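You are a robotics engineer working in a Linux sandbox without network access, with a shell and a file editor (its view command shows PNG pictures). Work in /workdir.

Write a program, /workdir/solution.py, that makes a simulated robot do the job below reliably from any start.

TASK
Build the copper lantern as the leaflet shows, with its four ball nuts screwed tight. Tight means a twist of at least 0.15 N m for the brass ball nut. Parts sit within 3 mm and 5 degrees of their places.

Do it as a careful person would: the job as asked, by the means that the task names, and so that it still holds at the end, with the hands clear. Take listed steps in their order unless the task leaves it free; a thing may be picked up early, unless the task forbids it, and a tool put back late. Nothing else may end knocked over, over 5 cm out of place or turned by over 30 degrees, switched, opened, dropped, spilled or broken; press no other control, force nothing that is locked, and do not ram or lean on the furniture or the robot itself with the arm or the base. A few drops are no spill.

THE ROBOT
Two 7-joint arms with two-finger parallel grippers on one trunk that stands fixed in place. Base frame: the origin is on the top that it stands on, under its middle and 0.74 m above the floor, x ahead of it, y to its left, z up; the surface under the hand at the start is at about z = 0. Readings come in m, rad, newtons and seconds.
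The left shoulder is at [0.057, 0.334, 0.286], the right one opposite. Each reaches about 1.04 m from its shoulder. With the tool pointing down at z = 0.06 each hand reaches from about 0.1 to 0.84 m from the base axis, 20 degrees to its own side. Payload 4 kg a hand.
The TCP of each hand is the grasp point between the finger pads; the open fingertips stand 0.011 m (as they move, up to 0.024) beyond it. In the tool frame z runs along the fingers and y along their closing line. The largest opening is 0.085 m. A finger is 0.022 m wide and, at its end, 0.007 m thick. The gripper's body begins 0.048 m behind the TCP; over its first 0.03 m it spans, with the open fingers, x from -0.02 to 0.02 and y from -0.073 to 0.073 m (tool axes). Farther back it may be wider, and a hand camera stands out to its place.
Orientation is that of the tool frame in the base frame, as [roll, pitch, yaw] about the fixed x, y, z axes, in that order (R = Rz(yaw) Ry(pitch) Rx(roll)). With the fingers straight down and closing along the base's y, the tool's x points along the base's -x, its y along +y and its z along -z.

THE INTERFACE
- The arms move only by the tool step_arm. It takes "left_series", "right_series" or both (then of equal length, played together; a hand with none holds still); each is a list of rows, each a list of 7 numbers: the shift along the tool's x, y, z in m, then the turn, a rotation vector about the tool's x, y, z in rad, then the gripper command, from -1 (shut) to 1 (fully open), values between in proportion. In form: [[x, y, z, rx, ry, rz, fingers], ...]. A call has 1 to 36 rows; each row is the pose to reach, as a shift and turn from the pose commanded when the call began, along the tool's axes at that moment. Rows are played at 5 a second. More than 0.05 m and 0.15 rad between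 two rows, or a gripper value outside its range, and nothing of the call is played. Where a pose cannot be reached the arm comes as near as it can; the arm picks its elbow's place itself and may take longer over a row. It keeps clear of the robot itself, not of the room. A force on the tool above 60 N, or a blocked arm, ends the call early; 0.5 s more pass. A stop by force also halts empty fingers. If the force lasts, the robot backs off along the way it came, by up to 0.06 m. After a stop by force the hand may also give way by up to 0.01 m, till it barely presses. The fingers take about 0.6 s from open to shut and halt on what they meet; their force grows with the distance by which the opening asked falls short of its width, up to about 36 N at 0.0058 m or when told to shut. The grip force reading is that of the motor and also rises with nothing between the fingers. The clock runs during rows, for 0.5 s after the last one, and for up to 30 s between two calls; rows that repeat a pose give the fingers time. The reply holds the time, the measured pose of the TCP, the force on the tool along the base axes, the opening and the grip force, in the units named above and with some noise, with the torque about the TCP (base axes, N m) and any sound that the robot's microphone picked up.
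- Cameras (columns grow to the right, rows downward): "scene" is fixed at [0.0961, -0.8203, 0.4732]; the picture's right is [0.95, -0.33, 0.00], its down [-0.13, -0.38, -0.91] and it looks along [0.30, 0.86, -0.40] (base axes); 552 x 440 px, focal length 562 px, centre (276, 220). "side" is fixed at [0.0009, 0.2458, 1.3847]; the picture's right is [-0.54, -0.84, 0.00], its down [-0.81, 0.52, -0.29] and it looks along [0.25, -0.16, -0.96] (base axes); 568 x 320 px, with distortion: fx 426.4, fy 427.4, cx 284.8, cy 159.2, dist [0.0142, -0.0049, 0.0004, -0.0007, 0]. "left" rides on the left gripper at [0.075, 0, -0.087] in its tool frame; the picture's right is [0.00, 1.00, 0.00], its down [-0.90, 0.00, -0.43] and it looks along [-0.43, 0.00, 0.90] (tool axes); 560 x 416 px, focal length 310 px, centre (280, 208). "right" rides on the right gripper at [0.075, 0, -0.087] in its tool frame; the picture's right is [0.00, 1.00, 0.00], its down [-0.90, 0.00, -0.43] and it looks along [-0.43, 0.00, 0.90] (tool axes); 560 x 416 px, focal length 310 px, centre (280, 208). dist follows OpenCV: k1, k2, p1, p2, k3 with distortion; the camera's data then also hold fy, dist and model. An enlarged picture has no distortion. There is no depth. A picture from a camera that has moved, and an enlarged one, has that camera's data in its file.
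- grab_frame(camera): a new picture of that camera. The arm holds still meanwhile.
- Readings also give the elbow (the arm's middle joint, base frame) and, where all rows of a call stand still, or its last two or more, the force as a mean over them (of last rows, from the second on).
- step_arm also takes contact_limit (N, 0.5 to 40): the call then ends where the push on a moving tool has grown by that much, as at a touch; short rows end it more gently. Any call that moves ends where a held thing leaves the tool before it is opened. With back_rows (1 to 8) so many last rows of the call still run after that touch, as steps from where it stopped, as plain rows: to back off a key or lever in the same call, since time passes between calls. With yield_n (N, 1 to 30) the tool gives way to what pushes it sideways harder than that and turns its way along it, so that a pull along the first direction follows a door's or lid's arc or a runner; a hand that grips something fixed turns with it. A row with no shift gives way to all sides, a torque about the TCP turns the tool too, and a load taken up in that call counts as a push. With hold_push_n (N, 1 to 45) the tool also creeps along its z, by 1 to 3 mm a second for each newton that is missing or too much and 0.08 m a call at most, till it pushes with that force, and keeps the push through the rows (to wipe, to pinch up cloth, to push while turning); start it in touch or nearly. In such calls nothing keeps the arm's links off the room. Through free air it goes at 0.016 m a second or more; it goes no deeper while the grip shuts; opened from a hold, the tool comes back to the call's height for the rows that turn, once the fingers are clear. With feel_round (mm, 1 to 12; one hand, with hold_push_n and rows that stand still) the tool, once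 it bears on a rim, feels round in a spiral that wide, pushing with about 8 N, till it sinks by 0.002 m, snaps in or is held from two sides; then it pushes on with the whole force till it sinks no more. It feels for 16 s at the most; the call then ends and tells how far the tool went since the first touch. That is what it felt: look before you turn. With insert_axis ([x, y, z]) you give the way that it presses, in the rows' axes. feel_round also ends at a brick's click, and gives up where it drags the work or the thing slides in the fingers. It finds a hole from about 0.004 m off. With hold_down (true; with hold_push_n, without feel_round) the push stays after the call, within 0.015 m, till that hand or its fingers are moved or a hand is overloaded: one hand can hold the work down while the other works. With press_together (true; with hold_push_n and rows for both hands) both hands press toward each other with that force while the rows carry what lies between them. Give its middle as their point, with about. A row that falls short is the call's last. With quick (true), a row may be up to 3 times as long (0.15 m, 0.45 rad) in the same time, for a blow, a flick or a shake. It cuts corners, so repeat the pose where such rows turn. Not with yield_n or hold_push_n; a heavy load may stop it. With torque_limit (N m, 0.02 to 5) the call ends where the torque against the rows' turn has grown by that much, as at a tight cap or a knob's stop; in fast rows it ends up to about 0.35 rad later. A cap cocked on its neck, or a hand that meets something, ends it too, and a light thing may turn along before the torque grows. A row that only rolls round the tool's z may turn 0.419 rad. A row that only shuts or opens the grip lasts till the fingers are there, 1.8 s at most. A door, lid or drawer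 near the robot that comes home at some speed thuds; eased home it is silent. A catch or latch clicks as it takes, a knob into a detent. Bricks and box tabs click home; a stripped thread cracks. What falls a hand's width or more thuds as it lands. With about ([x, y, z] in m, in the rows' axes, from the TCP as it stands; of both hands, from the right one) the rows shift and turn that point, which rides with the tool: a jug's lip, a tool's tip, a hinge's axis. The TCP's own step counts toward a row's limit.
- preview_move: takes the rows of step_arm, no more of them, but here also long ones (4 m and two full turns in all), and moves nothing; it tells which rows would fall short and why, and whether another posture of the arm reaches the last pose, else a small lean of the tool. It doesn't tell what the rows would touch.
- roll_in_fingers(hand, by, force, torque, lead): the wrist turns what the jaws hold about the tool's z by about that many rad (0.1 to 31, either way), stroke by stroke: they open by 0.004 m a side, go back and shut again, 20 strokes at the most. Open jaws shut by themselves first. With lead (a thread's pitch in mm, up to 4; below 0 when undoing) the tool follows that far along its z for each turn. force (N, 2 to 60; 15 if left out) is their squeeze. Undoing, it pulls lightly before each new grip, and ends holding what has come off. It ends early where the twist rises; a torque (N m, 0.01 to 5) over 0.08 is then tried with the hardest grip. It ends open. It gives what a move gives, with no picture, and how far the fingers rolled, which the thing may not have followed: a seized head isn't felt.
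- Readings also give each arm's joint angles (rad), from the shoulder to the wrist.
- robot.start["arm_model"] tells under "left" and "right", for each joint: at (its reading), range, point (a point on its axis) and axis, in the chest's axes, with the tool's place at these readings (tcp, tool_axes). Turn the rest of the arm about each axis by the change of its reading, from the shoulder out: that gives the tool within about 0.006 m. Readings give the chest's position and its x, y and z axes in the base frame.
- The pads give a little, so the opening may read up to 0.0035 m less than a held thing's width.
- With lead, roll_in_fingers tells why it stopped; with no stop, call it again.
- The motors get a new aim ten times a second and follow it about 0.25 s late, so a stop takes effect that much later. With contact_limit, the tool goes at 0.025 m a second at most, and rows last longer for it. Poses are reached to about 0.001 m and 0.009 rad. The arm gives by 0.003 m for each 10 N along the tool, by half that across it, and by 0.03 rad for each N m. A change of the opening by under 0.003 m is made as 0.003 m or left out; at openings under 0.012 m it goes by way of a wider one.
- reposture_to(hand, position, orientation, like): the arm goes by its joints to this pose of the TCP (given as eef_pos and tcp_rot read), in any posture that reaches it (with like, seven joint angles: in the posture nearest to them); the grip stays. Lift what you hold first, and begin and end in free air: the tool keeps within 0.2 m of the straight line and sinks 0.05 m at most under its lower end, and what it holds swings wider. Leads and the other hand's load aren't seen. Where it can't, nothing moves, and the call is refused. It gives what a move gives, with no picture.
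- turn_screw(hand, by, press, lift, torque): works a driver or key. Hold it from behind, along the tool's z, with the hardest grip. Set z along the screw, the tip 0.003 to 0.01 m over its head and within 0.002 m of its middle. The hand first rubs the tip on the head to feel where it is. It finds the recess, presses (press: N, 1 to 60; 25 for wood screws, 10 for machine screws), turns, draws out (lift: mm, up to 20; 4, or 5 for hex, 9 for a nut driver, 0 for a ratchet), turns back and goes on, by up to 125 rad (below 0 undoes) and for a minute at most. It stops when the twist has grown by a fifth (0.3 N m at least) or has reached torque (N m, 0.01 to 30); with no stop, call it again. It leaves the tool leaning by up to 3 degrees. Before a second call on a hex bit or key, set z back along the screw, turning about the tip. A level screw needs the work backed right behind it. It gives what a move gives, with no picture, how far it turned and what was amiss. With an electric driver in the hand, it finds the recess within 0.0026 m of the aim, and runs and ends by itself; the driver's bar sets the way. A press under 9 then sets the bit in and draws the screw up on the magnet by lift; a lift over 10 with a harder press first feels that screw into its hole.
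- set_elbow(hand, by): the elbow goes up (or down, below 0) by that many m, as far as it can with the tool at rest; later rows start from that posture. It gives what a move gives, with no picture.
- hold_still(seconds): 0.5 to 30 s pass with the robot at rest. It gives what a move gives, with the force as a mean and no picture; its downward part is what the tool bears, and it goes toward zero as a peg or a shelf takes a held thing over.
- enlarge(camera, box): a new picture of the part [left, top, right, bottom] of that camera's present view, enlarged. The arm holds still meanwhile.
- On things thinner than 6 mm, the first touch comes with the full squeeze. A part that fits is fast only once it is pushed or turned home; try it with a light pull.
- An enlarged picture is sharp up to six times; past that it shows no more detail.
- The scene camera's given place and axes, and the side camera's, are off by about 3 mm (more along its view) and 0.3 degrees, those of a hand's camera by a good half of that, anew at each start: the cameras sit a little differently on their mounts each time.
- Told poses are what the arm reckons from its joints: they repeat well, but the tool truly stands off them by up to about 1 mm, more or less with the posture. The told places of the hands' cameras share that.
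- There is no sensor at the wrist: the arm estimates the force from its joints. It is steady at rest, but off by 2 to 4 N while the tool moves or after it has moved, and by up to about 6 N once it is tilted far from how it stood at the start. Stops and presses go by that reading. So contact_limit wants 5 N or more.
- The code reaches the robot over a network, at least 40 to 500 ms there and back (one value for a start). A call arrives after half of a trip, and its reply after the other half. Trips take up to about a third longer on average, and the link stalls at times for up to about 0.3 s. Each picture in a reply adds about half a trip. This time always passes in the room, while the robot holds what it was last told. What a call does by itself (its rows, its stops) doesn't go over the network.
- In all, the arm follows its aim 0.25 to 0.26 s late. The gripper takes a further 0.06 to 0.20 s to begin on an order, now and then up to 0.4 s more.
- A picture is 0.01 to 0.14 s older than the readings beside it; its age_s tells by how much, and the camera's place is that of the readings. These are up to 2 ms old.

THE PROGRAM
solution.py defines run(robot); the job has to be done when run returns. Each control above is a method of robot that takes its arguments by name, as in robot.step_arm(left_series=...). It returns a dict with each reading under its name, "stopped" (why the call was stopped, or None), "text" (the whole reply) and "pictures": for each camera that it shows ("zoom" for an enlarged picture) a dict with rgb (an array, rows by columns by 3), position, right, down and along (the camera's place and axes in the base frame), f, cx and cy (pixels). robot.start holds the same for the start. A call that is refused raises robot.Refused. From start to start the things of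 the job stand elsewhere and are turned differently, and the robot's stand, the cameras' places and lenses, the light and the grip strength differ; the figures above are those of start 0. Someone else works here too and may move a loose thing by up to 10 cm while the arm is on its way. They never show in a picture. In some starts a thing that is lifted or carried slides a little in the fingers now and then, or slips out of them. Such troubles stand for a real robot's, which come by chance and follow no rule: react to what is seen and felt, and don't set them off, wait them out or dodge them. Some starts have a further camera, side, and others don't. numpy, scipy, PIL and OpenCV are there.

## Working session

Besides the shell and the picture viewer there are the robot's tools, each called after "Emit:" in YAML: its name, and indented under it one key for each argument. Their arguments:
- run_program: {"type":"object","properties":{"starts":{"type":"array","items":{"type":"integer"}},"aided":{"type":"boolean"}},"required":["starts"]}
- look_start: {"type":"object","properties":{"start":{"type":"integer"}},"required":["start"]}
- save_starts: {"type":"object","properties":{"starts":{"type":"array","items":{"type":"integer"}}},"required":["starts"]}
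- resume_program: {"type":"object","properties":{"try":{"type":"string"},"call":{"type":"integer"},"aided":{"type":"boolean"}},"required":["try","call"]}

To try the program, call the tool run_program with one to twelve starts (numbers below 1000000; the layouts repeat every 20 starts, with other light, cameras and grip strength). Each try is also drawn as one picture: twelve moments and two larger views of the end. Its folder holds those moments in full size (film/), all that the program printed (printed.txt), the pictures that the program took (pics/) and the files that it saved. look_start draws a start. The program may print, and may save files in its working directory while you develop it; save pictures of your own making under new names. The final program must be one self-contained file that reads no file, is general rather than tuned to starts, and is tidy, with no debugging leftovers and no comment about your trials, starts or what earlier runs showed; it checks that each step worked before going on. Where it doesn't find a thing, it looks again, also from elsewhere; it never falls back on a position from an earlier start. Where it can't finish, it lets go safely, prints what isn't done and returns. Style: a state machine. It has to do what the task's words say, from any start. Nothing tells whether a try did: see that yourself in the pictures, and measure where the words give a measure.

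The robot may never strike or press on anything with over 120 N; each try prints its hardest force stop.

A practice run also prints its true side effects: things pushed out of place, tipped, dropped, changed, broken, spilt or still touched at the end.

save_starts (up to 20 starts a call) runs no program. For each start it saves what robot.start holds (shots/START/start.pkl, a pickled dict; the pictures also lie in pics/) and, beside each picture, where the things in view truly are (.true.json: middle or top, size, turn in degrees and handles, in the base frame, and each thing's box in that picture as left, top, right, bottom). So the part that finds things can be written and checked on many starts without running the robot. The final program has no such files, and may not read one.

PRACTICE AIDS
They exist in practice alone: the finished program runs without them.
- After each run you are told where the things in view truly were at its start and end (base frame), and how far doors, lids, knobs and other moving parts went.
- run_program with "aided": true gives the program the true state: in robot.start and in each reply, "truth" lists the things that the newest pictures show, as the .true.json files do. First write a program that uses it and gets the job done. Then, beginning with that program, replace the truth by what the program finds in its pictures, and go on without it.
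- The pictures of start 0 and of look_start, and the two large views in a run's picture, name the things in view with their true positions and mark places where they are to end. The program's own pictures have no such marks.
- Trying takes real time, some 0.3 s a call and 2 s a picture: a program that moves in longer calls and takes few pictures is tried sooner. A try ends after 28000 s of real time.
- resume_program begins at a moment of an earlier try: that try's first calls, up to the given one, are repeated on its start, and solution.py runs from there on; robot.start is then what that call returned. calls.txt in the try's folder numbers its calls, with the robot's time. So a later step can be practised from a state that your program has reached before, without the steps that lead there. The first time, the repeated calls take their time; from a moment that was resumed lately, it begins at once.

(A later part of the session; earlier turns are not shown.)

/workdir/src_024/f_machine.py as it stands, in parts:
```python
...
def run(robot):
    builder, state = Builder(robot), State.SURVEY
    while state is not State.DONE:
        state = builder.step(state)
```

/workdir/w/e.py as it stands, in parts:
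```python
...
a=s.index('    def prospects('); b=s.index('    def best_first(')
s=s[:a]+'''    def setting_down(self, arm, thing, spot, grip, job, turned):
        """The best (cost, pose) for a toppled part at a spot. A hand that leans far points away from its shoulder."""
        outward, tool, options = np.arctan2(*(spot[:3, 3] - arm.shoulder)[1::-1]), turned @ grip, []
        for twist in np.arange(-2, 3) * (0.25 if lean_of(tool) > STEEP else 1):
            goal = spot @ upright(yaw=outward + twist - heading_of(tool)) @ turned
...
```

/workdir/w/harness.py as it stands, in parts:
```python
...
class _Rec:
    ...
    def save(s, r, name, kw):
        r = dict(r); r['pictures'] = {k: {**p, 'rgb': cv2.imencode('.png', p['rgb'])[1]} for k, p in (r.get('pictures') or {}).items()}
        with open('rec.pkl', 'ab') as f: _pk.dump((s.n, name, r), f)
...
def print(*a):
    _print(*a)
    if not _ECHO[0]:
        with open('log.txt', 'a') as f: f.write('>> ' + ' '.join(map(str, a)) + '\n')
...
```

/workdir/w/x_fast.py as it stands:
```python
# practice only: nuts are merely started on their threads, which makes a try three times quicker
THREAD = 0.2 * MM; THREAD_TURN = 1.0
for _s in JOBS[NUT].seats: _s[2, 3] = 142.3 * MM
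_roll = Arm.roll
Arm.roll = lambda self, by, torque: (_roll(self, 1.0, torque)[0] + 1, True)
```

```bash
cd /workdir; cat w/harness.py; cat w/tr.py
```

```text
# ================= dev harness (never part of the final program)
import pickle as _pk, os as _os, time as _time, traceback as _tb, glob as _glob
np.set_printoptions(precision=2, suppress=True, linewidth=200)
_LOG = []
def _log(*a):
    _LOG.append(' '.join(map(str, a)))
    if _ECHO[0]: print(_LOG[-1])
    else:
        with open('log.txt', 'a') as f: f.write(_LOG[-1] + '\n')
_ECHO = [False]
_SHARED = {k: v for k, v in globals().items() if isinstance(v, Shape)}
_SHARED.update({'job%d' % i: j for i, j in enumerate(LEAFLET)})
class _P(_pk.Pickler):
    def persistent_id(s, o):
        if isinstance(o, (_Rec, _Replay)): return 'robot'
        if isinstance(o, (Shape, Job)):
            for k, v in _SHARED.items():
                if v is o: return k
        if isinstance(o, State): return 'state:' + o.name
        if isinstance(o, type) and o.__name__ in globals() and globals()[o.__name__] is o: return 'class:' + o.__name__
class _U(_pk.Unpickler):
    def persistent_load(s, k):
        if k.startswith('class:'): return globals()[k[6:]]
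        return s.robot if k == 'robot' else State[k[6:]] if k.startswith('state:') else _SHARED[k]
def _load(path, robot):
    u = _U(open(path, 'rb')); u.robot = robot; return u.load()
class _Rec:
    def __init__(s, robot, n=0): s.r, s.n, s.start, s.Refused, s.clock = robot, n, robot.start, robot.Refused, 0; s.save(robot.start, 'start', {})
    def save(s, r, name, kw):
        r = dict(r); r['pictures'] = {k: {**p, 'rgb': cv2.imencode('.png', p['rgb'])[1]} for k, p in (r.get('pictures') or {}).items()}
        with open('rec.pkl', 'ab') as f: _pk.dump((s.n, name, r), f)
    def __getattr__(s, name):
        def call(**kw):
            s.n += 1
            try: r = getattr(s.r, name)(**kw)
            except s.Refused as e:
                _log('  #%d REFUSED %s %s' % (s.n, name, e)); s.save({'refused': str(e)}, name, kw); raise
            s.clock = r.get('clock', s.clock); s.save(r, name, kw)
            if name in ('roll_in_fingers', 'preview_move', 'set_elbow') or r.get('stopped') or 'sound' in r['text'] or 'heard' in r['text']:
                t = [l for l in r['text'].split('\n') if not l.startswith(('left_', 'right_', 'chest', 'clock', 'left joints', 'right joints'))]
                if t != ['every row is in reach']: _log('  #%d %s: %s' % (s.n, name, ' | '.join(t).replace('; the commanded pose now lies on the row\'s line, as far along as the tool got', '')[:420]))
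            return r
        return call
class _Replay:
    class Refused(Exception): pass
    def __init__(s, folder, n=None):
        s.items = {}; f = open(folder + '/rec.pkl', 'rb'); s.clock = 0
        try:
            while True: k, name, r = _pk.load(f); s.items[k] = (name, r)
        except EOFError: pass
        s.n = min(s.items) if n is None else n; s.start = s.get(min(s.items))
    def get(s, k):
        r = dict(s.items[k][1]); r['pictures'] = {c: {**p, 'rgb': cv2.imdecode(p['rgb'], 1)} for c, p in r['pictures'].items()}; return r
    def __getattr__(s, name):
        def call(**kw):
            k = s.n + 1
            while k in s.items and s.items[k][0] != name and s.items[k][0] in ('step_arm', 'preview_move'): k += 1
            if k not in s.items: raise KeyboardInterrupt('end of record')
            if s.items[k][0] != name: return s.get(max(j for j in s.items if j <= s.n and s.items[j][0] == name))
            s.n = k; r = s.get(k); s.clock = r.get('clock', s.clock)
            if 'refused' in r: raise s.Refused(r['refused'])
            return r
        return call
_DEPTH = [0]; _ROBOT = [None]; _FITS = []
def _watch(fn, quiet=False):
    def g(*a, **k):
        _DEPTH[0] += 1
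        try: m = fn(*a, **k)
        finally: _DEPTH[0] -= 1
        if not _DEPTH[0] and not quiet:
            shape, start, views = a[:3]; A = views[0].tool[:3, :3]
            _log('  #%d %s %s %.2f/%d d' % (_ROBOT[0].n, fn.__name__, shape.name, m.share, m.count), A.T @ (m.T - start)[:3, 3] * 1e3, A.T @ start[:3, :3] @ turn_of(inv(start) @ m.T) * 1e3)
            if _ECHO[0]: _FITS.append((_ROBOT[0].n, shape, start, views, m, a, k))
        return m
    return g
fit, locate, detect = _watch(fit), _watch(locate), _watch(detect, True)
def _drive(builder, state, robot, save=True, until=None):
    _ROBOT[0] = robot
    while state is not State.DONE:
        if save:
            _os.makedirs('ck', exist_ok=True); room = builder.world.room
            if room is not None: builder.world.room = room.astype(np.float16) if state is State.CHOOSE else None
            _P(open('ck/%04d_%s.pkl' % (robot.n, state.name), 'wb')).dump((builder, state)); builder.world.room = room
        p = builder.plan
        _log('#%d t=%.0f %s' % (robot.n, robot.clock, state.name), *([p.job.shape.name, p.arm.side, 'cost %.1f lean %.0f' % (p.cost, np.degrees(lean_of(p.grip))), 'staging' * (p.seat is None), p.thing.T[:3, 3] * 1e3] if state is State.APPROACH else []))
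        if until and until(builder, state): return state
        state = builder.step(state)
    return state
def _restore(folder, call, robot):
    files = sorted(_glob.glob(folder + '/ck/%04d_*.pkl' % call), key=_os.path.getmtime); builder, state = _load(files[-1], robot)
    if builder.world.room is None:
        fs = [f for f in sorted(_glob.glob(folder + '/ck/*_CHOOSE.pkl')) if int(_os.path.basename(f)[:4]) <= call]
        if fs: builder.world.room = _load(fs[-1], robot)[0].world.room
    pass
    return builder, state
_print = print
def print(*a):
    _print(*a)
    if not _ECHO[0]:
        with open('log.txt', 'a') as f: f.write('>> ' + ' '.join(map(str, a)) + '\n')
def run(robot):
    resume = globals().get('_RESUME')
    rec = _Rec(robot, resume[1] if resume else 0)
    builder, state = _restore('/workdir/runs/' + resume[0], resume[1], rec) if resume else (Builder(rec), State.SURVEY)
    try:
        if '_experiment' in globals(): _ROBOT[0] = rec; return _experiment(builder, state, rec)
        _drive(builder, state, rec)
    except Exception:
        _log(_tb.format_exc()); raise
    finally:
        import resource; _log('PEAK %d MB' % (resource.getrusage(0).ru_maxrss // 1000))
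exec(open('ev.py').read())
R=_Replay('/workdir/runs/'+sys.argv[1],0); side=sys.argv[4]; a=Arm(R,side)
for k in range(int(sys.argv[2]),int(sys.argv[3])+1):
    n,r=R.items[k]
    if side+'_eef_pos' in r:
        a.read(r); T=a.at
        _print(k,n[:6],np.round(T[:3,3]*1e3).astype(int),'h%.0f l%.0f'%tuple(np.degrees([heading_of(T),lean_of(T)])),'e',np.round(np.array(r[side+'_elbow'])*1e3).astype(int),np.round(a.joints,1),'s%.1f'%a.strain(T),'o%.0f'%(a.opening*1e3),(r['stopped'] or '')[:50])
    elif 'refused' in r: _print(k,n,'REFUSED')
```

```bash
cd /workdir; cat > w/fp.py <<'E'
import sys
from PIL import Image, ImageDraw
specs=sys.argv[2:]; sc=float(sys.argv[1]); W,H=int(560*sc),int(416*sc); cols=min(len(specs),3 if sc>.75 else 4)
im=Image.new('RGB',(W*cols,H*((len(specs)+cols-1)//cols)))
import glob
for k,s in enumerate(specs):
    r,c=s.split(':'); p=glob.glob(f'/workdir/runs/*_start{r}/pics/{int(c):03d}_zoom.png')[-1]
    t=Image.open(p).convert('RGB').resize((W,H),Image.LANCZOS); ImageDraw.Draw(t).text((4,4),s,fill=(255,255,0)); im.paste(t,(k%cols*W,k//cols*H))
im.save('/workdir/w/a.png')
E
ls runs/026_start124/pics/*zoom.png | sed 's/.*\///;s/_zoom.png//' | head -45 | tr '\n' ' '; echo;  ls runs/026_start125/pics/*zoom.png | sed 's/.*\///;s/_zoom.png//' | head -45 | tr '\n' ' '; echo; grep -h "roll_in" runs/019_start3[45]/log.txt runs/018_start2[01]/log.txt | head -8
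```

```text
010 013 015 019 024 027 029 032 035 038 040 043 045 051 054 056 059 065 070 073 076 077 081 084 089 090 095 100 106 108 110 113 116 118 121 123 125 129 134 137 139 140 144 147 151 
011 014 016 019 023 026 030 032 035 038 041 044 047 052 055 057 060 064 069 073 075 076 080 083 088 089 095 100 105 107 109 111 115 117 120 122 124 129 134 137 141 142 146 150 154 
  #393 roll_in_fingers: fingers rolled: 0.995 | strokes: 1
  #426 roll_in_fingers: fingers rolled: 0.995 | strokes: 1
  #454 roll_in_fingers: fingers rolled: 0.995 | strokes: 1
  #476 roll_in_fingers: fingers rolled: 0.995 | strokes: 1
  #333 roll_in_fingers: fingers rolled: 0.995 | strokes: 1
  #366 roll_in_fingers: fingers rolled: 0.995 | strokes: 1
  #389 roll_in_fingers: fingers rolled: 0.995 | strokes: 1
  #412 roll_in_fingers: fingers rolled: 0.995 | strokes: 1
```

```bash
cd /workdir; cat > w/fp.py <<'E'
import sys,glob
from PIL import Image, ImageDraw
specs=sys.argv[2:]; sc=float(sys.argv[1]); W,H=int(560*sc),int(416*sc); cols=min(len(specs),3 if sc>.75 else 4)
im=Image.new('RGB',(W*cols,H*((len(specs)+cols-1)//cols)))
for k,s in enumerate(specs):
    r,c=s.split(':'); d=sorted(glob.glob(f'/workdir/runs/*_start{r}'))[-1]
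    calls=[int(l.split()[0]) for l in open(d+'/calls.txt') if 'enlarge' in l]
    ps=sorted(glob.glob(d+'/pics/*_zoom.png'),key=lambda p:int(p.split('/')[-1].split('_')[0]))
    assert len(ps)==len(calls),(len(ps),len(calls))
    t=Image.open(ps[calls.index(int(c))]).convert('RGB').resize((W,H),Image.LANCZOS); ImageDraw.Draw(t).text((4,4),s,fill=(255,255,0)); im.paste(t,(k%cols*W,k//cols*H))
im.save('/workdir/w/a.png')
E
python3 w/fp.py 0.8 124:75 124:79 125:72 125:76 ; grep -h "roll_in" runs/01[2-7]_start*/log.txt | grep -i torque | head -8;  grep -h "roll_in" runs/01[2-7]_start*/log.txt | wc -l
```

```text
  #461 roll_in_fingers: fingers rolled: 6.51 | strokes: 5 | stopped: the twist at the wrist rose to the torque asked for
  #462 roll_in_fingers: fingers rolled: 0.035 | strokes: 2 | stopped: the twist at the wrist rose to the torque asked for
  #490 roll_in_fingers: fingers rolled: 5.725 | strokes: 4 | stopped: the twist at the wrist rose to the torque asked for
  #491 roll_in_fingers: fingers rolled: 1.047 | strokes: 3 | stopped: the twist at the wrist rose to the torque asked for
  #438 roll_in_fingers: fingers rolled: 3.473 | strokes: 4 | stopped: the twist at the wrist rose to the torque asked for
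  #439 roll_in_fingers: fingers rolled: 0.367 | strokes: 2 | stopped: the twist at the wrist rose to the torque asked for
  #467 roll_in_fingers: fingers rolled: 6.946 | strokes: 5 | stopped: the twist at the wrist rose to the torque asked for
  #469 roll_in_fingers: fingers rolled: 0.035 | strokes: 2 | stopped: the twist at the wrist rose to the torque asked for
180
```

View /workdir/w/a.png

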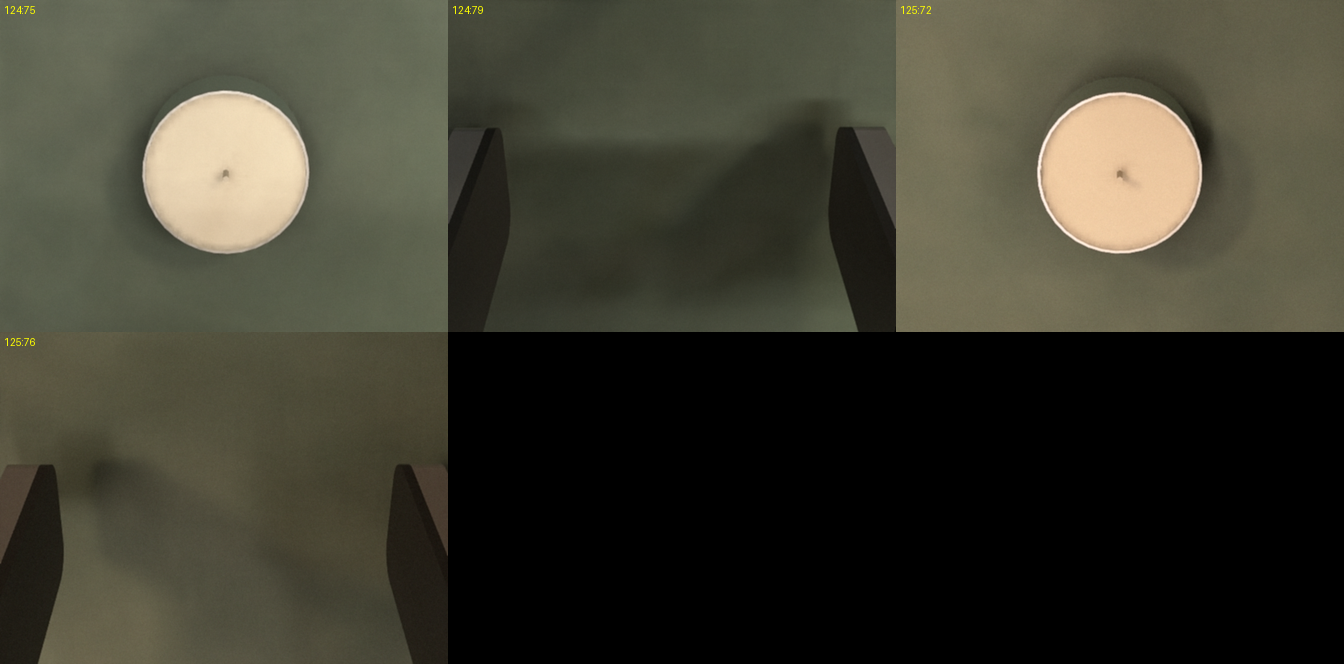

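```bash
cd /workdir; python3 - <<'E'
import itertools
for s in (120,123,126,127,129,130):
    L=[l.split() for l in open(f'runs/026_start{s}/calls.txt')]
    seq=''.join({'step_arm':'s','enlarge':'E','preview_move':'P','roll_in_fingers':'R','reposture_to':'T','hold_still':'h','set_elbow':'b'}.get(l[3],'?') for l in L)
    print(s)
    idx=[i for i,c in enumerate(seq) if c=='P' and seq[i-1]!='P']
    for a,b in zip(idx,idx[1:]+[len(seq)]): print('  ',L[a][0],seq[a:b])
E
```

```text
120
   43 PsEsssEsssEsEEsssEssEsssEE
   69 PsEsssEsssEsEEsssEssEsssEE
   95 PsEsssEsssEsEEsssssEsssEE
   120 PsEsssEssEsEEsssssEsssEE
   144 PsEsssEssEsEEsssssEsssEE
   168 PsEsssEssEsEEssssEsssEE
   191 PsEsssEssEsEEsssEssEsssEE
   216 PssEsssEssEsEEsssEssEsssEE
   242 PssEsssEssEssEEssEssssEEssEssEsssEE
   277 PsEsssEssEsEEsssEssEsssEE
   302 PsEsssEssEsEEssssEsssEEs
   326 PssEsssEssEsEEEssssERRRssEEss
   355 PsEsssEssEsEEEssssERRRssEEs
   382 PssEsssEsssEsEEEsssERRRssEE
   409 PPPPPPPsEsssEsssEsEsssssssssTh
   439 PsEsssEsssEsEEEsssERRRssEEss
   467 PsEsssEsssEsEEsssEsssEEss
123
   49 PsEsssEsssEsEEssEssEsssEE
   74 PsEsssEsssEsEEssEssEsssEEs
   100 PsEsssEsssEsEEsssssEsssEEs
   126 PsEsssEssEsEEssssEsssEEsTh
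   152 PssEsssEsssEsEEssssEsssEE
   177 PsEsssEsssEsEEssssEsssEEs
   202 PssEsssEssEsssEEsssEssEsssEE
   230 PsEsssEsssEsEEssEssEsssEE
   255 PsEsssEssEsEEsssEssEsssEE
   280 PsEsssEssEsEEssEssEsssEEs
   305 PssEsssEsssEssEEsssssEsssEE
   332 PsEsssEssEsEEEssssERRRssEEss
   360 PssEsssEsssEsEEEsssERRRssEEs
   388 PsEsssssEsEsEsEsssEsEsEsEsEs
   416 PPsEsssEsssEsEsssssssss
   439 PssEsssEssEsEEEssssERRRssEEs
   467 PsEsssEsssEsEssssssssss
   490 PsEsssEsssEsEEEssssERRRssEEss
   519 PsEsssEsssEssEEssssEsssEEs
126
   44 PsEsssEssEsEEssEssEsssEEss
   70 PsEsssEssEsEEsssEssEsssEE
   95 PsEsssEsssEsssssssEsEsEsEssEsEsEsEsEs
   132 PsEsssEsssEsEEssssEsssEE
   156 PsEsssEsssEsEEssssEsssEEss
   182 PssEsssEsssEsEEsssssEsssEEs
   209 PssEsssEsssEsEEssssEsssEE
   234 PsEsssEsssEsEEssEssEsssEE
   259 PssEsssEssEsEEsssEssEsssEEs
   286 PsEsssEsssssssssEsEsEsEsThsEsEsEsEsE
   322 PsEsssEsssEsEEsssEssEsssEE
   348 PsEsssEssEsEEsssEssEsssEEs
   374 PssEsssEssEsEEsssEsssEEs
   398 PsEsssEsssEsEEEssssERRRssEE
   425 PsEsssEsssEsEEEssssERRRssEEsssTh
   457 PsEsssEsssEsEEEssssERRRssEEss
   486 PsEsssEsssEsssssssEsEsEsEssEsEsEsEsEssEsEsEsE
   531 PsEsssEsssEsEEEsssERRRssEEss
   559 PsEsssEsssEsEEsssEsssEEs
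127
   44 PsEsssEssEssEEsssEssEsssEEss
   72 PsEsssEsssEsEEsssEssEsssEE
   98 PsEsssEssEsEEsssssEsssEEs
   123 PssEsssEsssEsEEsssssEsssEEs
   150 PsEsssEsssEssEEssssEsssEEss
   177 PssEsssEsssEsEEsssssEsssEEs
   204 PssEsssEsssEsEEsssEssEsssEEsssssssEEs
   241 PsEsssEsssEsEEssEssEsssEEss
   268 PsEsssEsssEsEEssEssEsssEEs
   294 PsEsssEsssEsEEssEssEsssEEsTh
   322 PssEsssEsssEsssEEssssEsssEE
   349 PsEsssEsssEsEEEsssERRRssEEsTh
   378 PsEsssEsssEsEEEsssERRRssEE
   404 PsEsssEssssssThsEsEsEsEssEsEsEsEsEs
   439 PsEsssEsssEsEssssssss
   460 PsEsssEssEsEEEssssERRRssEEssEssEsEsEsThsEsEsEsEsEsEsEsEsEssEsEsEsEssEsEsEsEssEsEsEsEsssEsEsEsEssEsEsEsEsEssEsEsEsEsTh
   577 PssEsssEsssEsEssssssss
   599 PsEsssEsssEsEEEssssERRRssEE
   626 PssEsssEsssEsEEsssEsssEEsTh
129
   43 PsEsssEsssEsEEsssEssEsssEEs
   70 PsEsssEsssEsEEssEssEsssEEs
   96 PsEsssEssEsEEsssssEsssEE
   120 PsEsssEsssEsEEssssEsssEE
   144 PsEsssEssEsEEsssssEsssEE
   168 PsEsssEssEssEEsssssEsssEEs
   194 PsEsssEsssEsEEsssEssEsssEEs
   221 PsEsssEsssEsEEssEssssEEsssEssEsssEEs
   257 PsEsssEsssEsEEsssEssEsssEE
   283 PsEsssEsssEsEEsssEssEsssEEsEEs
   313 PsEsssEssEsEEsssEsssEE
   335 PsEsssEssEsEEEsssERRRssEEs
   361 PssEsssEsssEsEEEssssERRRssEE
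   389 PsEsssEssEsEEEssssERRRssEE
   415 PsEsssEsssEsEEEsssERRRssEE
   441 PsEsssEsssEsEEssssEsssEEsTh
130
   45 PsEsssEsssEsEEsssEssEsssEEs
   72 PsEsssEsssEsEEssEssEsssEE
   97 PssEsssEssEsEEsssssEsssEE
   122 PsEsssEssEsEEssssEsssEE
   145 PsEsssEssEsEEssssEsssEE
   168 PsEsssEssEsEEssssEsssEE
   191 PsEsssEssEsEEsssEssEsssEE
   216 PssEsssEsssEsEEssEssEsssEE
   242 PsEsssEsssEsEEsssEssEsssEEs
   269 PsEsssEsssEsEEsssEssEsssEE
   295 PsEsssEsssEsEEssssEsssEE
   319 PsEsssEsssEsEEEsssERRRssEEss
   347 PsEsssEsssEsEEEsssERRRssEEs
   374 PssEsssEsssEsEEEsssERRRssEE
   401 PsEsssEssEssEssssssss
   422 PsEsssEsssEsEEEsssERRRssEEss
   450 PsEsssEsssEsEEsssssEEsssEsssEEsTh
```

```bash
cd /workdir; python3 - <<'E'
import subprocess
def en(s,a,b): return [f'{s}:{l.split()[0]}' for l in open(f'runs/026_start{s}/calls.txt') if 'enlarge' in l and a<=int(l.split()[0])<=b]
sp=en(126,103,108)+en(126,132,135)+en(126,290,294)+en(126,322,325)+en(126,494,499)+en(126,529,534)[:2]+en(127,408,412)+en(127,565,577)
print(sp); subprocess.run(['python3','w/fp.py','0.7',*sp])
E
```

```text
['126:105', '126:134', '126:292', '126:324', '126:496', '126:530', '126:533', '127:410', '127:567', '127:569', '127:571', '127:573']
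```

View /workdir/w/a.png

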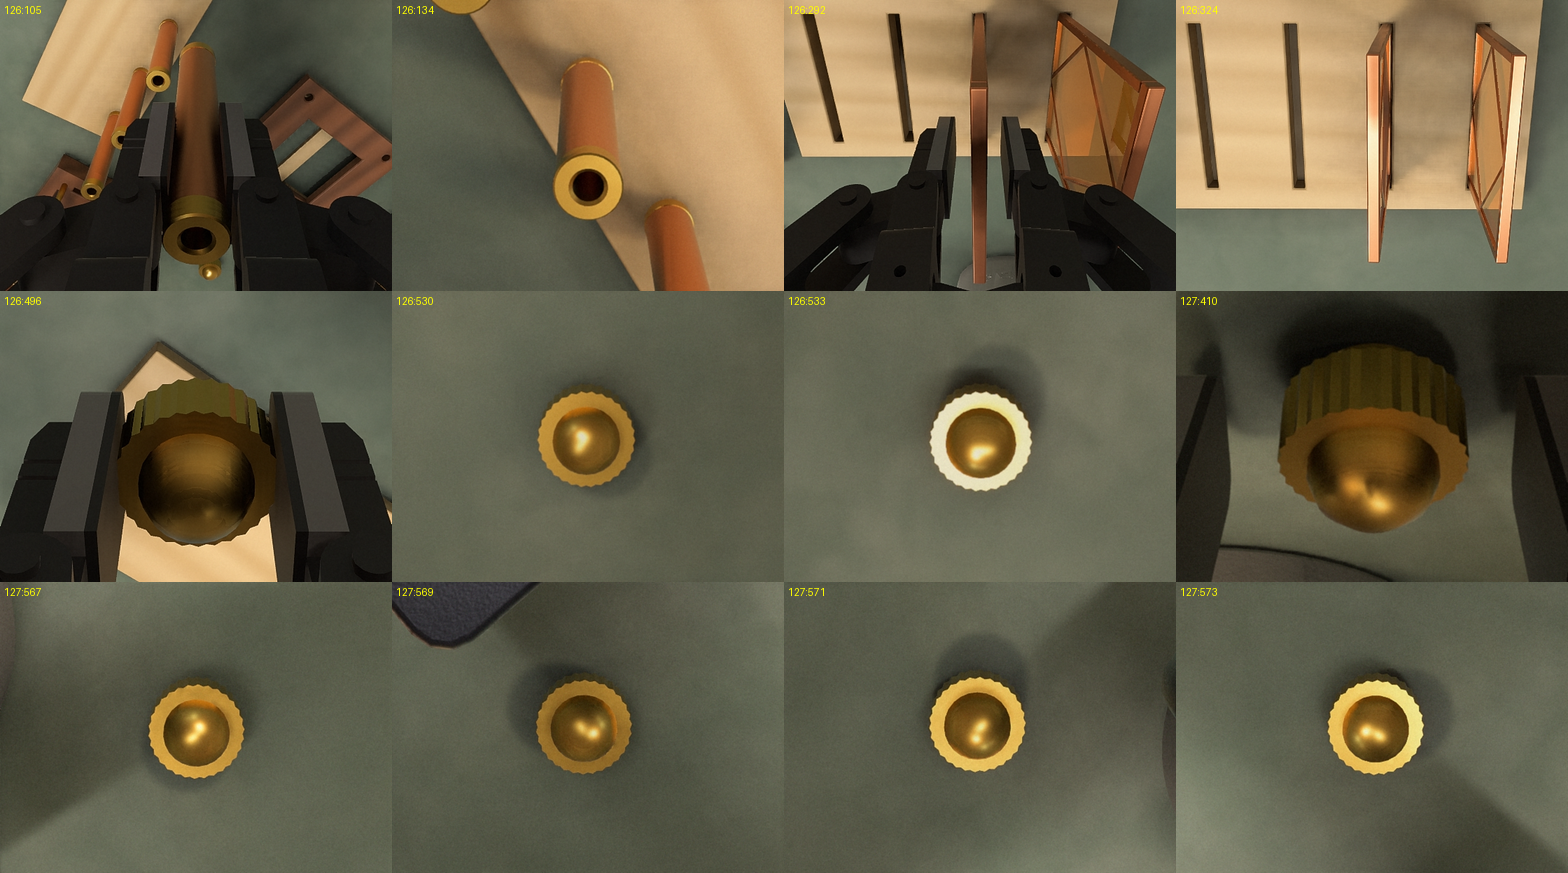

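```bash
cd /workdir; python3 - <<'E'
import subprocess
def en(s,a,b): return [f'{s}:{l.split()[0]}' for l in open(f'runs/026_start{s}/calls.txt') if 'enlarge' in l and a<=int(l.split()[0])<=b]
sp=en(126,110,119)+en(127,486,565)[:4]+en(127,509,550)[:16:2]
print(sp); subprocess.run(['python3','w/fp.py','0.7',*sp])
E
sed -n 103,114p runs/026_start126/calls.txt
```

```text
['126:113', '126:115', '126:117', '126:119', '127:488', '127:491', '127:493', '127:495', '127:510', '127:514', '127:519', '127:523', '127:528', '127:532', '127:537', '127:541']
103 238.0 s step_arm
104 241.4 s step_arm
105 241.4 s enlarge
106 243.9 s step_arm
107 245.5 s step_arm
108 247.3 s step_arm
109 249.9 s step_arm
110 254.6 s step_arm
111 256.2 s step_arm
112 258.4 s step_arm
113 258.5 s enlarge
114 261.5 s step_arm
```

View /workdir/w/a.png

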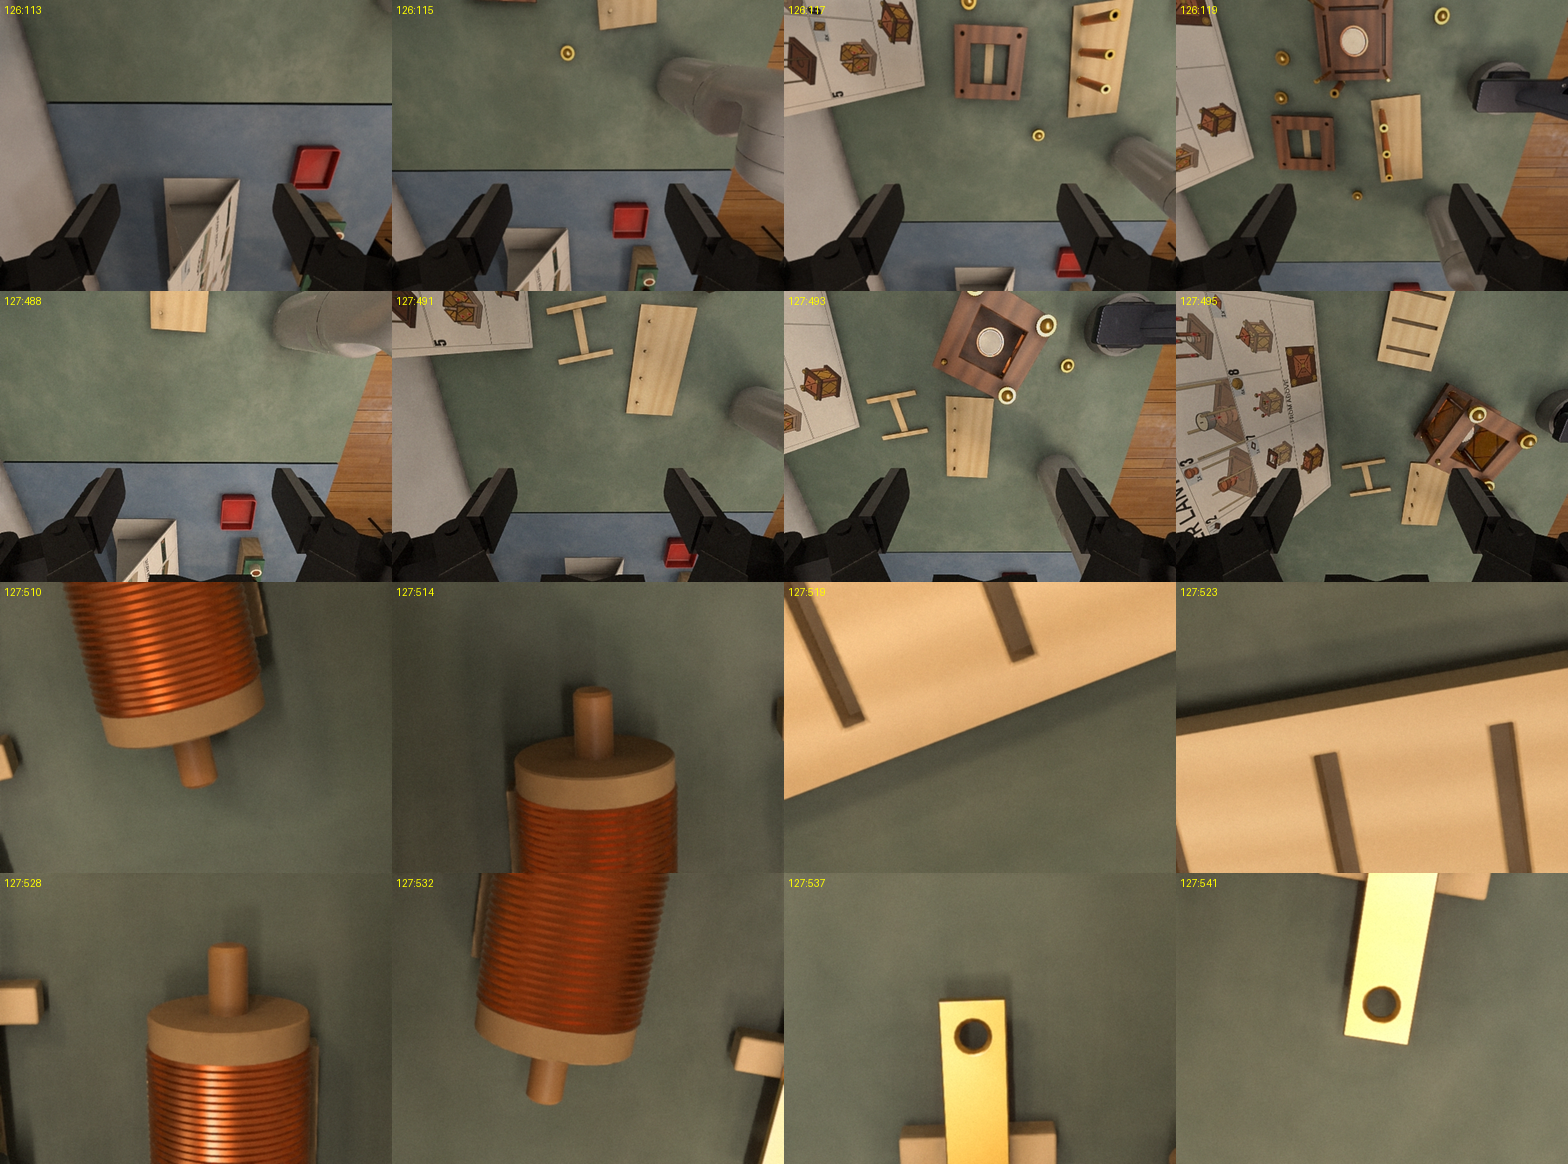

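```bash
cd /workdir; cat w/x_fall.py | head -40; cat w/fallen.py; for r in runs/0{12,13,16,17,18,19,25}_*; do [ -f $r/log.txt ] && awk -v r=$r '/APPROACH/ && /^#/ {p=$4" "$5} /^>> .*(left the tool|no longer between)/ {print r, p, $2, $7, $8, $9}' $r/log.txt; done
```

```text
# practice only: a part is dropped on purpose during its carry; the try ends once that kind is fitted
exec(open('/workdir/w/x_fast.py').read())
_SHAPES = [NUT, POST, NUT, HOLDER, NUT, POST, POST, ROOF, NUT, TEA_LIGHT, POST, POST]
_carry, _ST = Builder.carry, {'drops': 0}
def _c(self):
    plan, arm = self.plan, self.plan.arm
    if plan.thing.shape is _ST['shape'] and not _ST['fell'] and _ST['drops'] < 3 and plan.seat is not None:
        rng = _ST['rng']; path = arm.way(arm.aim, viewpoint(self.goal(), plan.grip))[:30]
        k = rng.integers(0, max(1, int(len(path) * .5))); path = path[:k + 4]; path += path[-1:] * 4; rows = arm.rows(path)
        for r in rows[k:]: r[6] = min(1, 2 * (plan.job.width + .02) / WIDEST - 1)
        arm.read(self.robot.step_arm(**{arm.side + '_series': rows})); arm.aim = arm.at; arm.grip(plan.job.squeeze); _ST['drops'] += 1
        raise Trouble('FORCED drop')
    return _carry(self)
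_take = Builder.take_up
def _t(self):
    _ST['fell'] = True; p = self.plan
    _log('  take', p.arm.side, 'cost %.1f w %.0f' % (p.cost, p.job.width * 1e3), 'leans %.0f %.0f' % tuple(np.degrees([lean_of(p.thing.T @ p.grip), lean_of(p.goal @ p.grip)])), 'tilts %.0f %.0f' % tuple(np.degrees([tilt_of(p.thing.T), tilt_of(p.goal)])), p.goal[:3, 3] * 1e3)
    return _take(self)
Builder.carry, Builder.take_up = _c, _t
def _experiment(b, state, rec):
    import os
    s = int(os.getcwd().split('start')[-1].split('_')[0].split('/')[0]) if 'start' in os.getcwd() else int(abs(rec.start['left_eef_pos'][0] * 1e4 + rec.start['right_eef_pos'][1] * 1e6))
    shape = _SHAPES[s % 12]; _ST.update(shape=shape, fell=False, rng=np.random.default_rng(s)); _log('TEST', shape.name, os.getcwd())
    job = JOBS[shape]
    World.next_job = lambda self: job
    _loose = World.loose
    World.loose = lambda self, sh: [t for t in _loose(self, sh) if all(apart(t.T, o) > .004 for o in _ST.get('others', []))]
    _sus = World.suspects
    World.suspects = lambda self, sh, v: [T for T in _sus(self, sh, v) if all(apart(T, o) > .008 for o in _ST.get('others', []))]
    def done(b, st):
        p = b.plan
        if st is State.CARRY and 'others' not in _ST: _ST['others'] = [t.T for t in b.world.all_of(shape) if t is not p.thing]
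        if st is State.INSERT and p.seat is not None: _log('END fell', _ST['fell'], 'held tilt %.1f' % np.degrees(tilt_of(p.thing.T))); p.arm.look(); return True
        if b.surveys > 8 or b.setbacks > 16: _log('TOO LONG'); return True
    _drive(b, state, rec, until=done)
import pickle,sys,numpy as np,re
for run in sys.argv[1:]:
    f=open('/workdir/runs/%s/rec.pkl'%run,'rb'); seen=set(); print('==',run)
    try:
        while True:
            k,name,r=pickle.load(f)
            if r.get('stopped') and 'left the tool' in r['stopped']: print(k,name,r['stopped'][:70],[ (s,r[s+'_eef_pos'],r[s+'_grip_width']) for s in ('left','right')], [l for l in r['text'].split('\n') if 'sound' in l or 'heard' in l])
            for t in (r.get('truth') or []) if r.get('pictures') else []:
                if t.get('tilt',0)>6:
                    key=(t['name'],tuple(np.round(t['centre'],2)))
                    if key not in seen: seen.add(key); print(k,{a:b for a,b in t.items() if a not in('box',)})
    except EOFError: pass
runs/012_start0 pane left CARRY: row 8 (left
runs/019_start34 pane right CARRY: row 8 (right
runs/019_start43 post left CARRY: row 1 (left
runs/025_start108 candle holder LIFT: row 9 (left
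runs/025_start110 ball nut LIFT: row 12 (right
runs/025_start112 roof right LIFT: row 9 (right
runs/025_start113 ball nut LIFT: row 6 (right
runs/025_start114 pane left LIFT: row 9 (left
runs/025_start116 ball nut LIFT: row 9 (right
```

```bash
cd /workdir; for r in 012_start0 019_start34 019_start43 025_start114; do echo == $r; grep -A14 "left the tool" runs/$r/log.txt | grep -v " fit \| locate " | cut -c1-200 | head -12; tail -3 runs/$r/log.txt | cut -c1-200; done; python3 w/fallen.py 012_start0 019_start34 019_start43 025_start108 025_start110 025_start112 025_start113 025_start114 025_start116 2>&1 | cut -c1-330
```

```text
== 012_start0
  #244 step_arm: stopped in row 8 (left hand): the held thing left the tool; the commanded pose is now the measured one
>> CARRY: left arm: stopped in row 8 (left hand): the held thing left the tool; the commanded pose is now the measured one
#244 t=486 RECOVER
#246 t=489 SURVEY
#266 t=526 CHOOSE
#268 t=544 APPROACH pane left cost 0.5 lean 0  [ 334.8  -215.76    6.07]
#273 t=561 GRASP
#276 t=564 CARRY
#278 t=570 ALIGN
>> Not done: 3 x ball nut
>> Not done: 1 x roof
>> GIVE_UP: right arm: the arm fell short
== 019_start34
  #277 step_arm: stopped in row 8 (right hand): the held thing left the tool; the commanded pose is now the measured one
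>> CARRY: right arm: stopped in row 8 (right hand): the held thing left the tool; the commanded pose is now the measured one
#277 t=597 RECOVER
#280 t=602 SURVEY
#300 t=638 CHOOSE
#301 t=638 APPROACH pane right cost 1.4 lean -10  [ 237.07 -394.38    5.76]
#306 t=665 GRASP
#504 t=1057 CHOOSE
#504 t=1057 FINISH
>> The lantern is built.
== 019_start43
  #186 step_arm: stopped in row 1 (left hand): the held thing left the tool; the commanded pose is now the measured one
>> CARRY: left arm: stopped in row 1 (left hand): the held thing left the tool; the commanded pose is now the measured one
#186 t=459 RECOVER
#188 t=462 SURVEY
#522 t=1365 GIVE_UP
#522 t=1365 FINISH
>> Not done: 1 x post, 4 x pane, 1 x top frame, 4 x ball nut, 1 x roof
== 025_start114
  #258 step_arm: stopped in row 9 (left hand): the held thing left the tool; the commanded pose is now the measured one
>> LIFT: left arm: stopped in row 9 (left hand): the held thing left the tool; the commanded pose is now the measured one
#258 t=607 RECOVER
#261 t=612 SURVEY
#281 t=653 CHOOSE
#283 t=672 APPROACH pane left cost 2.2 lean 0  [ 231.03 -295.55    5.4 ]
#537 t=1224 FINISH
>> The lantern is built.
PEAK 360 MB
== 012_start0
244 step_arm stopped in row 8 (left hand): the held thing left the tool; the comman [('left', [0.3273, -0.1195, 0.2074], 0.0), ('right', [0.3298, -0.55, 0.3801], 0.0536)] []
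512 {'name': 'lantern base', 'centre': [0.34, -0.004, 0.094], 'size': [0.136, 0.136, 0.145], 'yaw': 153.0, 'tilt': 22, 'foot_top_z': [-0.003, 0.19]}
512 {'name': 'copper candle holder', 'centre': [0.333, -0.014, 0.061], 'size': [0.047, 0.047, 0.036], 'yaw': -116.0, 'tilt': 22, 'foot_top_z': [0.035, 0.088]}
512 {'name': 'white tea light', 'centre': [0.337, -0.008, 0.078], 'size': [0.038, 0.038, 0.019], 'yaw': -56.0, 'tilt': 22, 'foot_top_z': [0.06, 0.096]}
512 {'name': 'copper post', 'centre': [0.366, -0.071, 0.113], 'size': [0.015, 0.015, 0.1], 'yaw': -25.0, 'tilt': 22, 'foot_top_z': [0.064, 0.163]}
512 {'name': 'amber pane', 'centre': [0.388, -0.03, 0.087], 'size': [0.084, 0.005, 0.11], 'yaw': 64.0, 'tilt': 23, 'foot_top_z': [0.021, 0.154]}
512 {'name': 'copper post', 'centre': [0.408, 0.016, 0.075], 'size': [0.015, 0.015, 0.1], 'yaw': -26.0, 'tilt': 22, 'foot_top_z': [0.025, 0.124]}
512 {'name': 'amber pane', 'centre': [0.362, 0.041, 0.07], 'size': [0.084, 0.005, 0.11], 'yaw': -27.0, 'tilt': 26, 'foot_top_z': [0.017, 0.123]}
512 {'name': 'copper post', 'centre': [0.274, -0.023, 0.119], 'size': [0.015, 0.015, 0.1], 'yaw': -27.0, 'tilt': 22, 'foot_top_z': [0.07, 0.169]}
512 {'name': 'amber pane', 'centre': [0.296, 0.017, 0.093], 'size': [0.084, 0.005, 0.11], 'yaw': 64.0, 'tilt': 23, 'foot_top_z': [0.027, 0.16]}
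512 {'name': 'copper post', 'centre': [0.315, 0.064, 0.081], 'size': [0.015, 0.015, 0.1], 'yaw': -27.0, 'tilt': 22, 'foot_top_z': [0.031, 0.131]}
512 {'name': 'amber pane', 'centre': [0.32, -0.046, 0.108], 'size': [0.084, 0.005, 0.11], 'yaw': -27.0, 'tilt': 26, 'foot_top_z': [0.055, 0.162]}
512 {'name': 'walnut top frame', 'centre': [0.352, 0.013, 0.148], 'size': [0.132, 0.132, 0.01], 'yaw': -27.0, 'tilt': 22, 'foot_top_z': [0.115, 0.181]}
512 {'name': 'brass ball nut', 'centre': [0.332, 0.086, 0.147], 'size': [0.026, 0.026, 0.023], 'yaw': 29.0, 'tilt': 22, 'foot_top_z': [0.13, 0.164]}
512 {'name': 'brass ball nut', 'centre': [0.289, -0.001, 0.186], 'size': [0.026, 0.026, 0.023], 'yaw': -81.0, 'tilt': 22, 'foot_top_z': [0.168, 0.203]}
516 {'name': 'lantern base', 'centre': [0.305, 0.063, 0.092], 'size': [0.136, 0.136, 0.145], 'yaw': 96.0, 'tilt': 17, 'foot_top_z': [-0.003, 0.187]}
516 {'name': 'copper candle holder', 'centre': [0.296, 0.066, 0.059], 'size': [0.047, 0.047, 0.036], 'yaw': -172.0, 'tilt': 17, 'foot_top_z': [0.033, 0.085]}
516 {'name': 'white tea light', 'centre': [0.302, 0.065, 0.076], 'size': [0.038, 0.038, 0.019], 'yaw': -114.0, 'tilt': 17, 'foot_top_z': [0.061, 0.092]}
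516 {'name': 'copper post', 'centre': [0.261, 0.005, 0.104], 'size': [0.015, 0.015, 0.1], 'yaw': -82.0, 'tilt': 17, 'foot_top_z': [0.053, 0.155]}
516 {'name': 'amber pane', 'centre': [0.31, 0.009, 0.083], 'size': [0.084, 0.005, 0.11], 'yaw': 8.0, 'tilt': 18, 'foot_top_z': [0.019, 0.147]}
516 {'name': 'copper post', 'centre': [0.361, 0.019, 0.076], 'size': [0.015, 0.015, 0.1], 'yaw': -83.0, 'tilt': 17, 'foot_top_z': [0.026, 0.127]}
516 {'name': 'amber pane', 'centre': [0.357, 0.071, 0.074], 'size': [0.084, 0.005, 0.11], 'yaw': -84.0, 'tilt': 20, 'foot_top_z': [0.017, 0.131]}
516 {'name': 'copper post', 'centre': [0.25, 0.107, 0.115], 'size': [0.015, 0.015, 0.1], 'yaw': -83.0, 'tilt': 17, 'foot_top_z': [0.064, 0.165]}
516 {'name': 'amber pane', 'centre': [0.299, 0.112, 0.094], 'size': [0.084, 0.005, 0.11], 'yaw': 8.0, 'tilt': 18, 'foot_top_z': [0.03, 0.158]}
516 {'name': 'copper post', 'centre': [0.349, 0.122, 0.087], 'size': [0.015, 0.015, 0.1], 'yaw': -84.0, 'tilt': 17, 'foot_top_z': [0.036, 0.138]}
516 {'name': 'amber pane', 'centre': [0.257, 0.057, 0.102], 'size': [0.084, 0.005, 0.11], 'yaw': -84.0, 'tilt': 20, 'foot_top_z': [0.045, 0.158]}
516 {'name': 'walnut top frame', 'centre': [0.32, 0.06, 0.148], 'size': [0.132, 0.132, 0.01], 'yaw': -84.0, 'tilt': 17, 'foot_top_z': [0.119, 0.177]}
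516 {'name': 'brass ball nut', 'centre': [0.37, 0.116, 0.156], 'size': [0.026, 0.026, 0.023], 'yaw': -27.0, 'tilt': 17, 'foot_top_z': [0.14, 0.171]}
516 {'name': 'brass ball nut', 'centre': [0.271, 0.103, 0.183], 'size': [0.026, 0.026, 0.023], 'yaw': -139.0, 'tilt': 17, 'foot_top_z': [0.167, 0.2]}
523 {'name': 'copper candle holder', 'centre': [0.296, 0.061, 0.057], 'size': [0.047, 0.047, 0.036], 'yaw': -173.0, 'tilt': 16, 'foot_top_z': [0.032, 0.082]}
523 {'name': 'white tea light', 'centre': [0.302, 0.061, 0.074], 'size': [0.038, 0.038, 0.019], 'yaw': -114.0, 'tilt': 16, 'foot_top_z': [0.059, 0.09]}
523 {'name': 'amber pane', 'centre': [0.31, 0.005, 0.083], 'size': [0.084, 0.005, 0.11], 'yaw': 7.0, 'tilt': 17, 'foot_top_z': [0.019, 0.147]}
523 {'name': 'copper post', 'centre': [0.251, 0.104, 0.111], 'size': [0.015, 0.015, 0.1], 'yaw': -83.0, 'tilt': 16, 'foot_top_z': [0.061, 0.162]}
523 {'name': 'copper post', 'centre': [0.35, 0.118, 0.084], 'size': [0.015, 0.015, 0.1], 'yaw': -84.0, 'tilt': 16, 'foot_top_z': [0.033, 0.135]}
523 {'name': 'amber pane', 'centre': [0.257, 0.053, 0.1], 'size': [0.084, 0.005, 0.11], 'yaw': -84.0, 'tilt': 19, 'foot_top_z': [0.044, 0.156]}
523 {'name': 'brass ball nut', 'centre': [0.37, 0.114, 0.153], 'size': [0.026, 0.026, 0.023], 'yaw': -27.0, 'tilt': 16, 'foot_top_z': [0.137, 0.168]}
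530 {'name': 'lantern base', 'centre': [0.307, 0.057, 0.089], 'size': [0.136, 0.136, 0.145], 'yaw': 96.0, 'tilt': 15, 'foot_top_z': [-0.002, 0.18]}
530 {'name': 'copper post', 'centre': [0.363, 0.011, 0.076], 'size': [0.015, 0.015, 0.1], 'yaw': -83.0, 'tilt': 15, 'foot_top_z': [0.026, 0.127]}
530 {'name': 'amber pane', 'centre': [0.36, 0.063, 0.072], 'size': [0.084, 0.005, 0.11], 'yaw': -84.0, 'tilt': 18, 'foot_top_z': [0.016, 0.127]}
530 {'name': 'copper post', 'centre': [0.353, 0.114, 0.083], 'size': [0.015, 0.015, 0.1], 'yaw': -84.0, 'tilt': 15, 'foot_top_z': [0.032, 0.133]}
530 {'name': 'walnut top frame', 'centre': [0.321, 0.055, 0.145], 'size': [0.132, 0.132, 0.01], 'yaw': -84.0, 'tilt': 15, 'foot_top_z': [0.12, 0.17]}
== 019_start34
277 step_arm stopped in row 8 (right hand): the held thing left the tool; the comma [('left', [0.3297, 0.5504, 0.3807], 0.0208), ('right', [0.239, -0.3912, 0.2035], 0.0)] []
== 019_start43
185 {'name': 'copper post', 'centre': [0.213, -0.267, 0.194], 'size': [0.015, 0.015, 0.1], 'yaw': -82.0, 'tilt': 8, 'foot_top_z': [0.143, 0.245]}
186 step_arm stopped in row 1 (left hand): the held thing left the tool; the comman [('left', [0.2102, -0.2725, 0.2663], 0.0), ('right', [0.3304, -0.5498, 0.3803], 0.0308)] []
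190 {'name': 'copper post', 'centre': [0.178, -0.26, 0.007], 'size': [0.015, 0.015, 0.1], 'yaw': -8.0, 'tilt': 90, 'foot_top_z': [-0.002, 0.017]}
== 025_start108
51 step_arm stopped in row 9 (left hand): the held thing left the tool; the comman [('left', [0.4702, -0.1367, 0.1457], 0.0), ('right', [0.3297, -0.5497, 0.3805], 0.0852)] []
56 {'name': 'copper candle holder', 'centre': [0.519, -0.13, 0.021], 'size': [0.047, 0.047, 0.036], 'yaw': 97.0, 'tilt': 78, 'foot_top_z': [-0.013, 0.055]}
102 {'name': 'copper candle holder', 'centre': [0.461, 0.383, 0.021], 'size': [0.047, 0.047, 0.036], 'yaw': 90.0, 'tilt': 77, 'foot_top_z': [-0.015, 0.057]}
== 025_start110
432 step_arm stopped in row 12 (right hand): the held thing left the tool; the comm [('left', [0.3297, 0.5498, 0.3798], 0.0416), ('right', [0.4411, -0.3207, 0.2002], 0.0)] ['heard: thud']
438 {'name': 'brass ball nut', 'centre': [0.53, -0.434, 0.012], 'size': [0.026, 0.026, 0.023], 'yaw': -38.0, 'tilt': 147, 'foot_top_z': [-0.006, 0.029]}
484 {'name': 'brass ball nut', 'centre': [0.442, -0.322, 0.013], 'size': [0.026, 0.026, 0.023], 'yaw': 160.0, 'tilt': 90, 'foot_top_z': [-0.003, 0.029]}
== 025_start112
498 step_arm stopped in row 9 (right hand): the held thing left the tool; the comma [('left', [0.3302, 0.55, 0.3799], 0.0413), ('right', [0.4808, -0.3364, 0.1985], 0.0)] []
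== 025_start113
407 step_arm stopped in row 6 (right hand): the held thing left the tool; the comma [('left', [0.3302, 0.5505, 0.3808], 0.0411), ('right', [0.1259, 0.2636, 0.0844], 0.0)] []
== 025_start114
258 step_arm stopped in row 9 (left hand): the held thing left the tool; the comman [('left', [0.2325, -0.2961, 0.2091], 0.0), ('right', [0.3285, -0.5496, 0.3798], 0.0536)] []
== 025_start116
416 step_arm stopped in row 9 (right hand): the held thing left the tool; the comma [('left', [0.3301, 0.5499, 0.3801], 0.0417), ('right', [0.2753, 0.1583, 0.1644], 0.0)] []
```

```bash
cd /workdir; python3 - <<'E'
import subprocess
def en(s,a,b): return [f'{s}:{l.split()[0]}' for l in open(f'runs/026_start{s}/calls.txt') if 'enlarge' in l and a<=int(l.split()[0])<=b]
a=en(127,486,507); b=en(127,543,565); c=en(127,417,438); print(a,b,c)
sp=a[2:4]+a[7:9]+b[-9:][2:4]+b[-2:]+c[2:4]+c[-2:]
print(sp); subprocess.run(['python3','w/fp.py','0.7',*sp])
E
```

```text
['127:488', '127:491', '127:493', '127:495', '127:500', '127:502', '127:504', '127:506'] ['127:543', '127:547', '127:549', '127:551', '127:553', '127:556', '127:558', '127:560', '127:562', '127:564'] ['127:420', '127:422', '127:424', '127:426', '127:429', '127:431', '127:433', '127:435', '127:437']
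['127:493', '127:495', '127:506', '127:551', '127:553', '127:562', '127:564', '127:424', '127:426', '127:435', '127:437']
```

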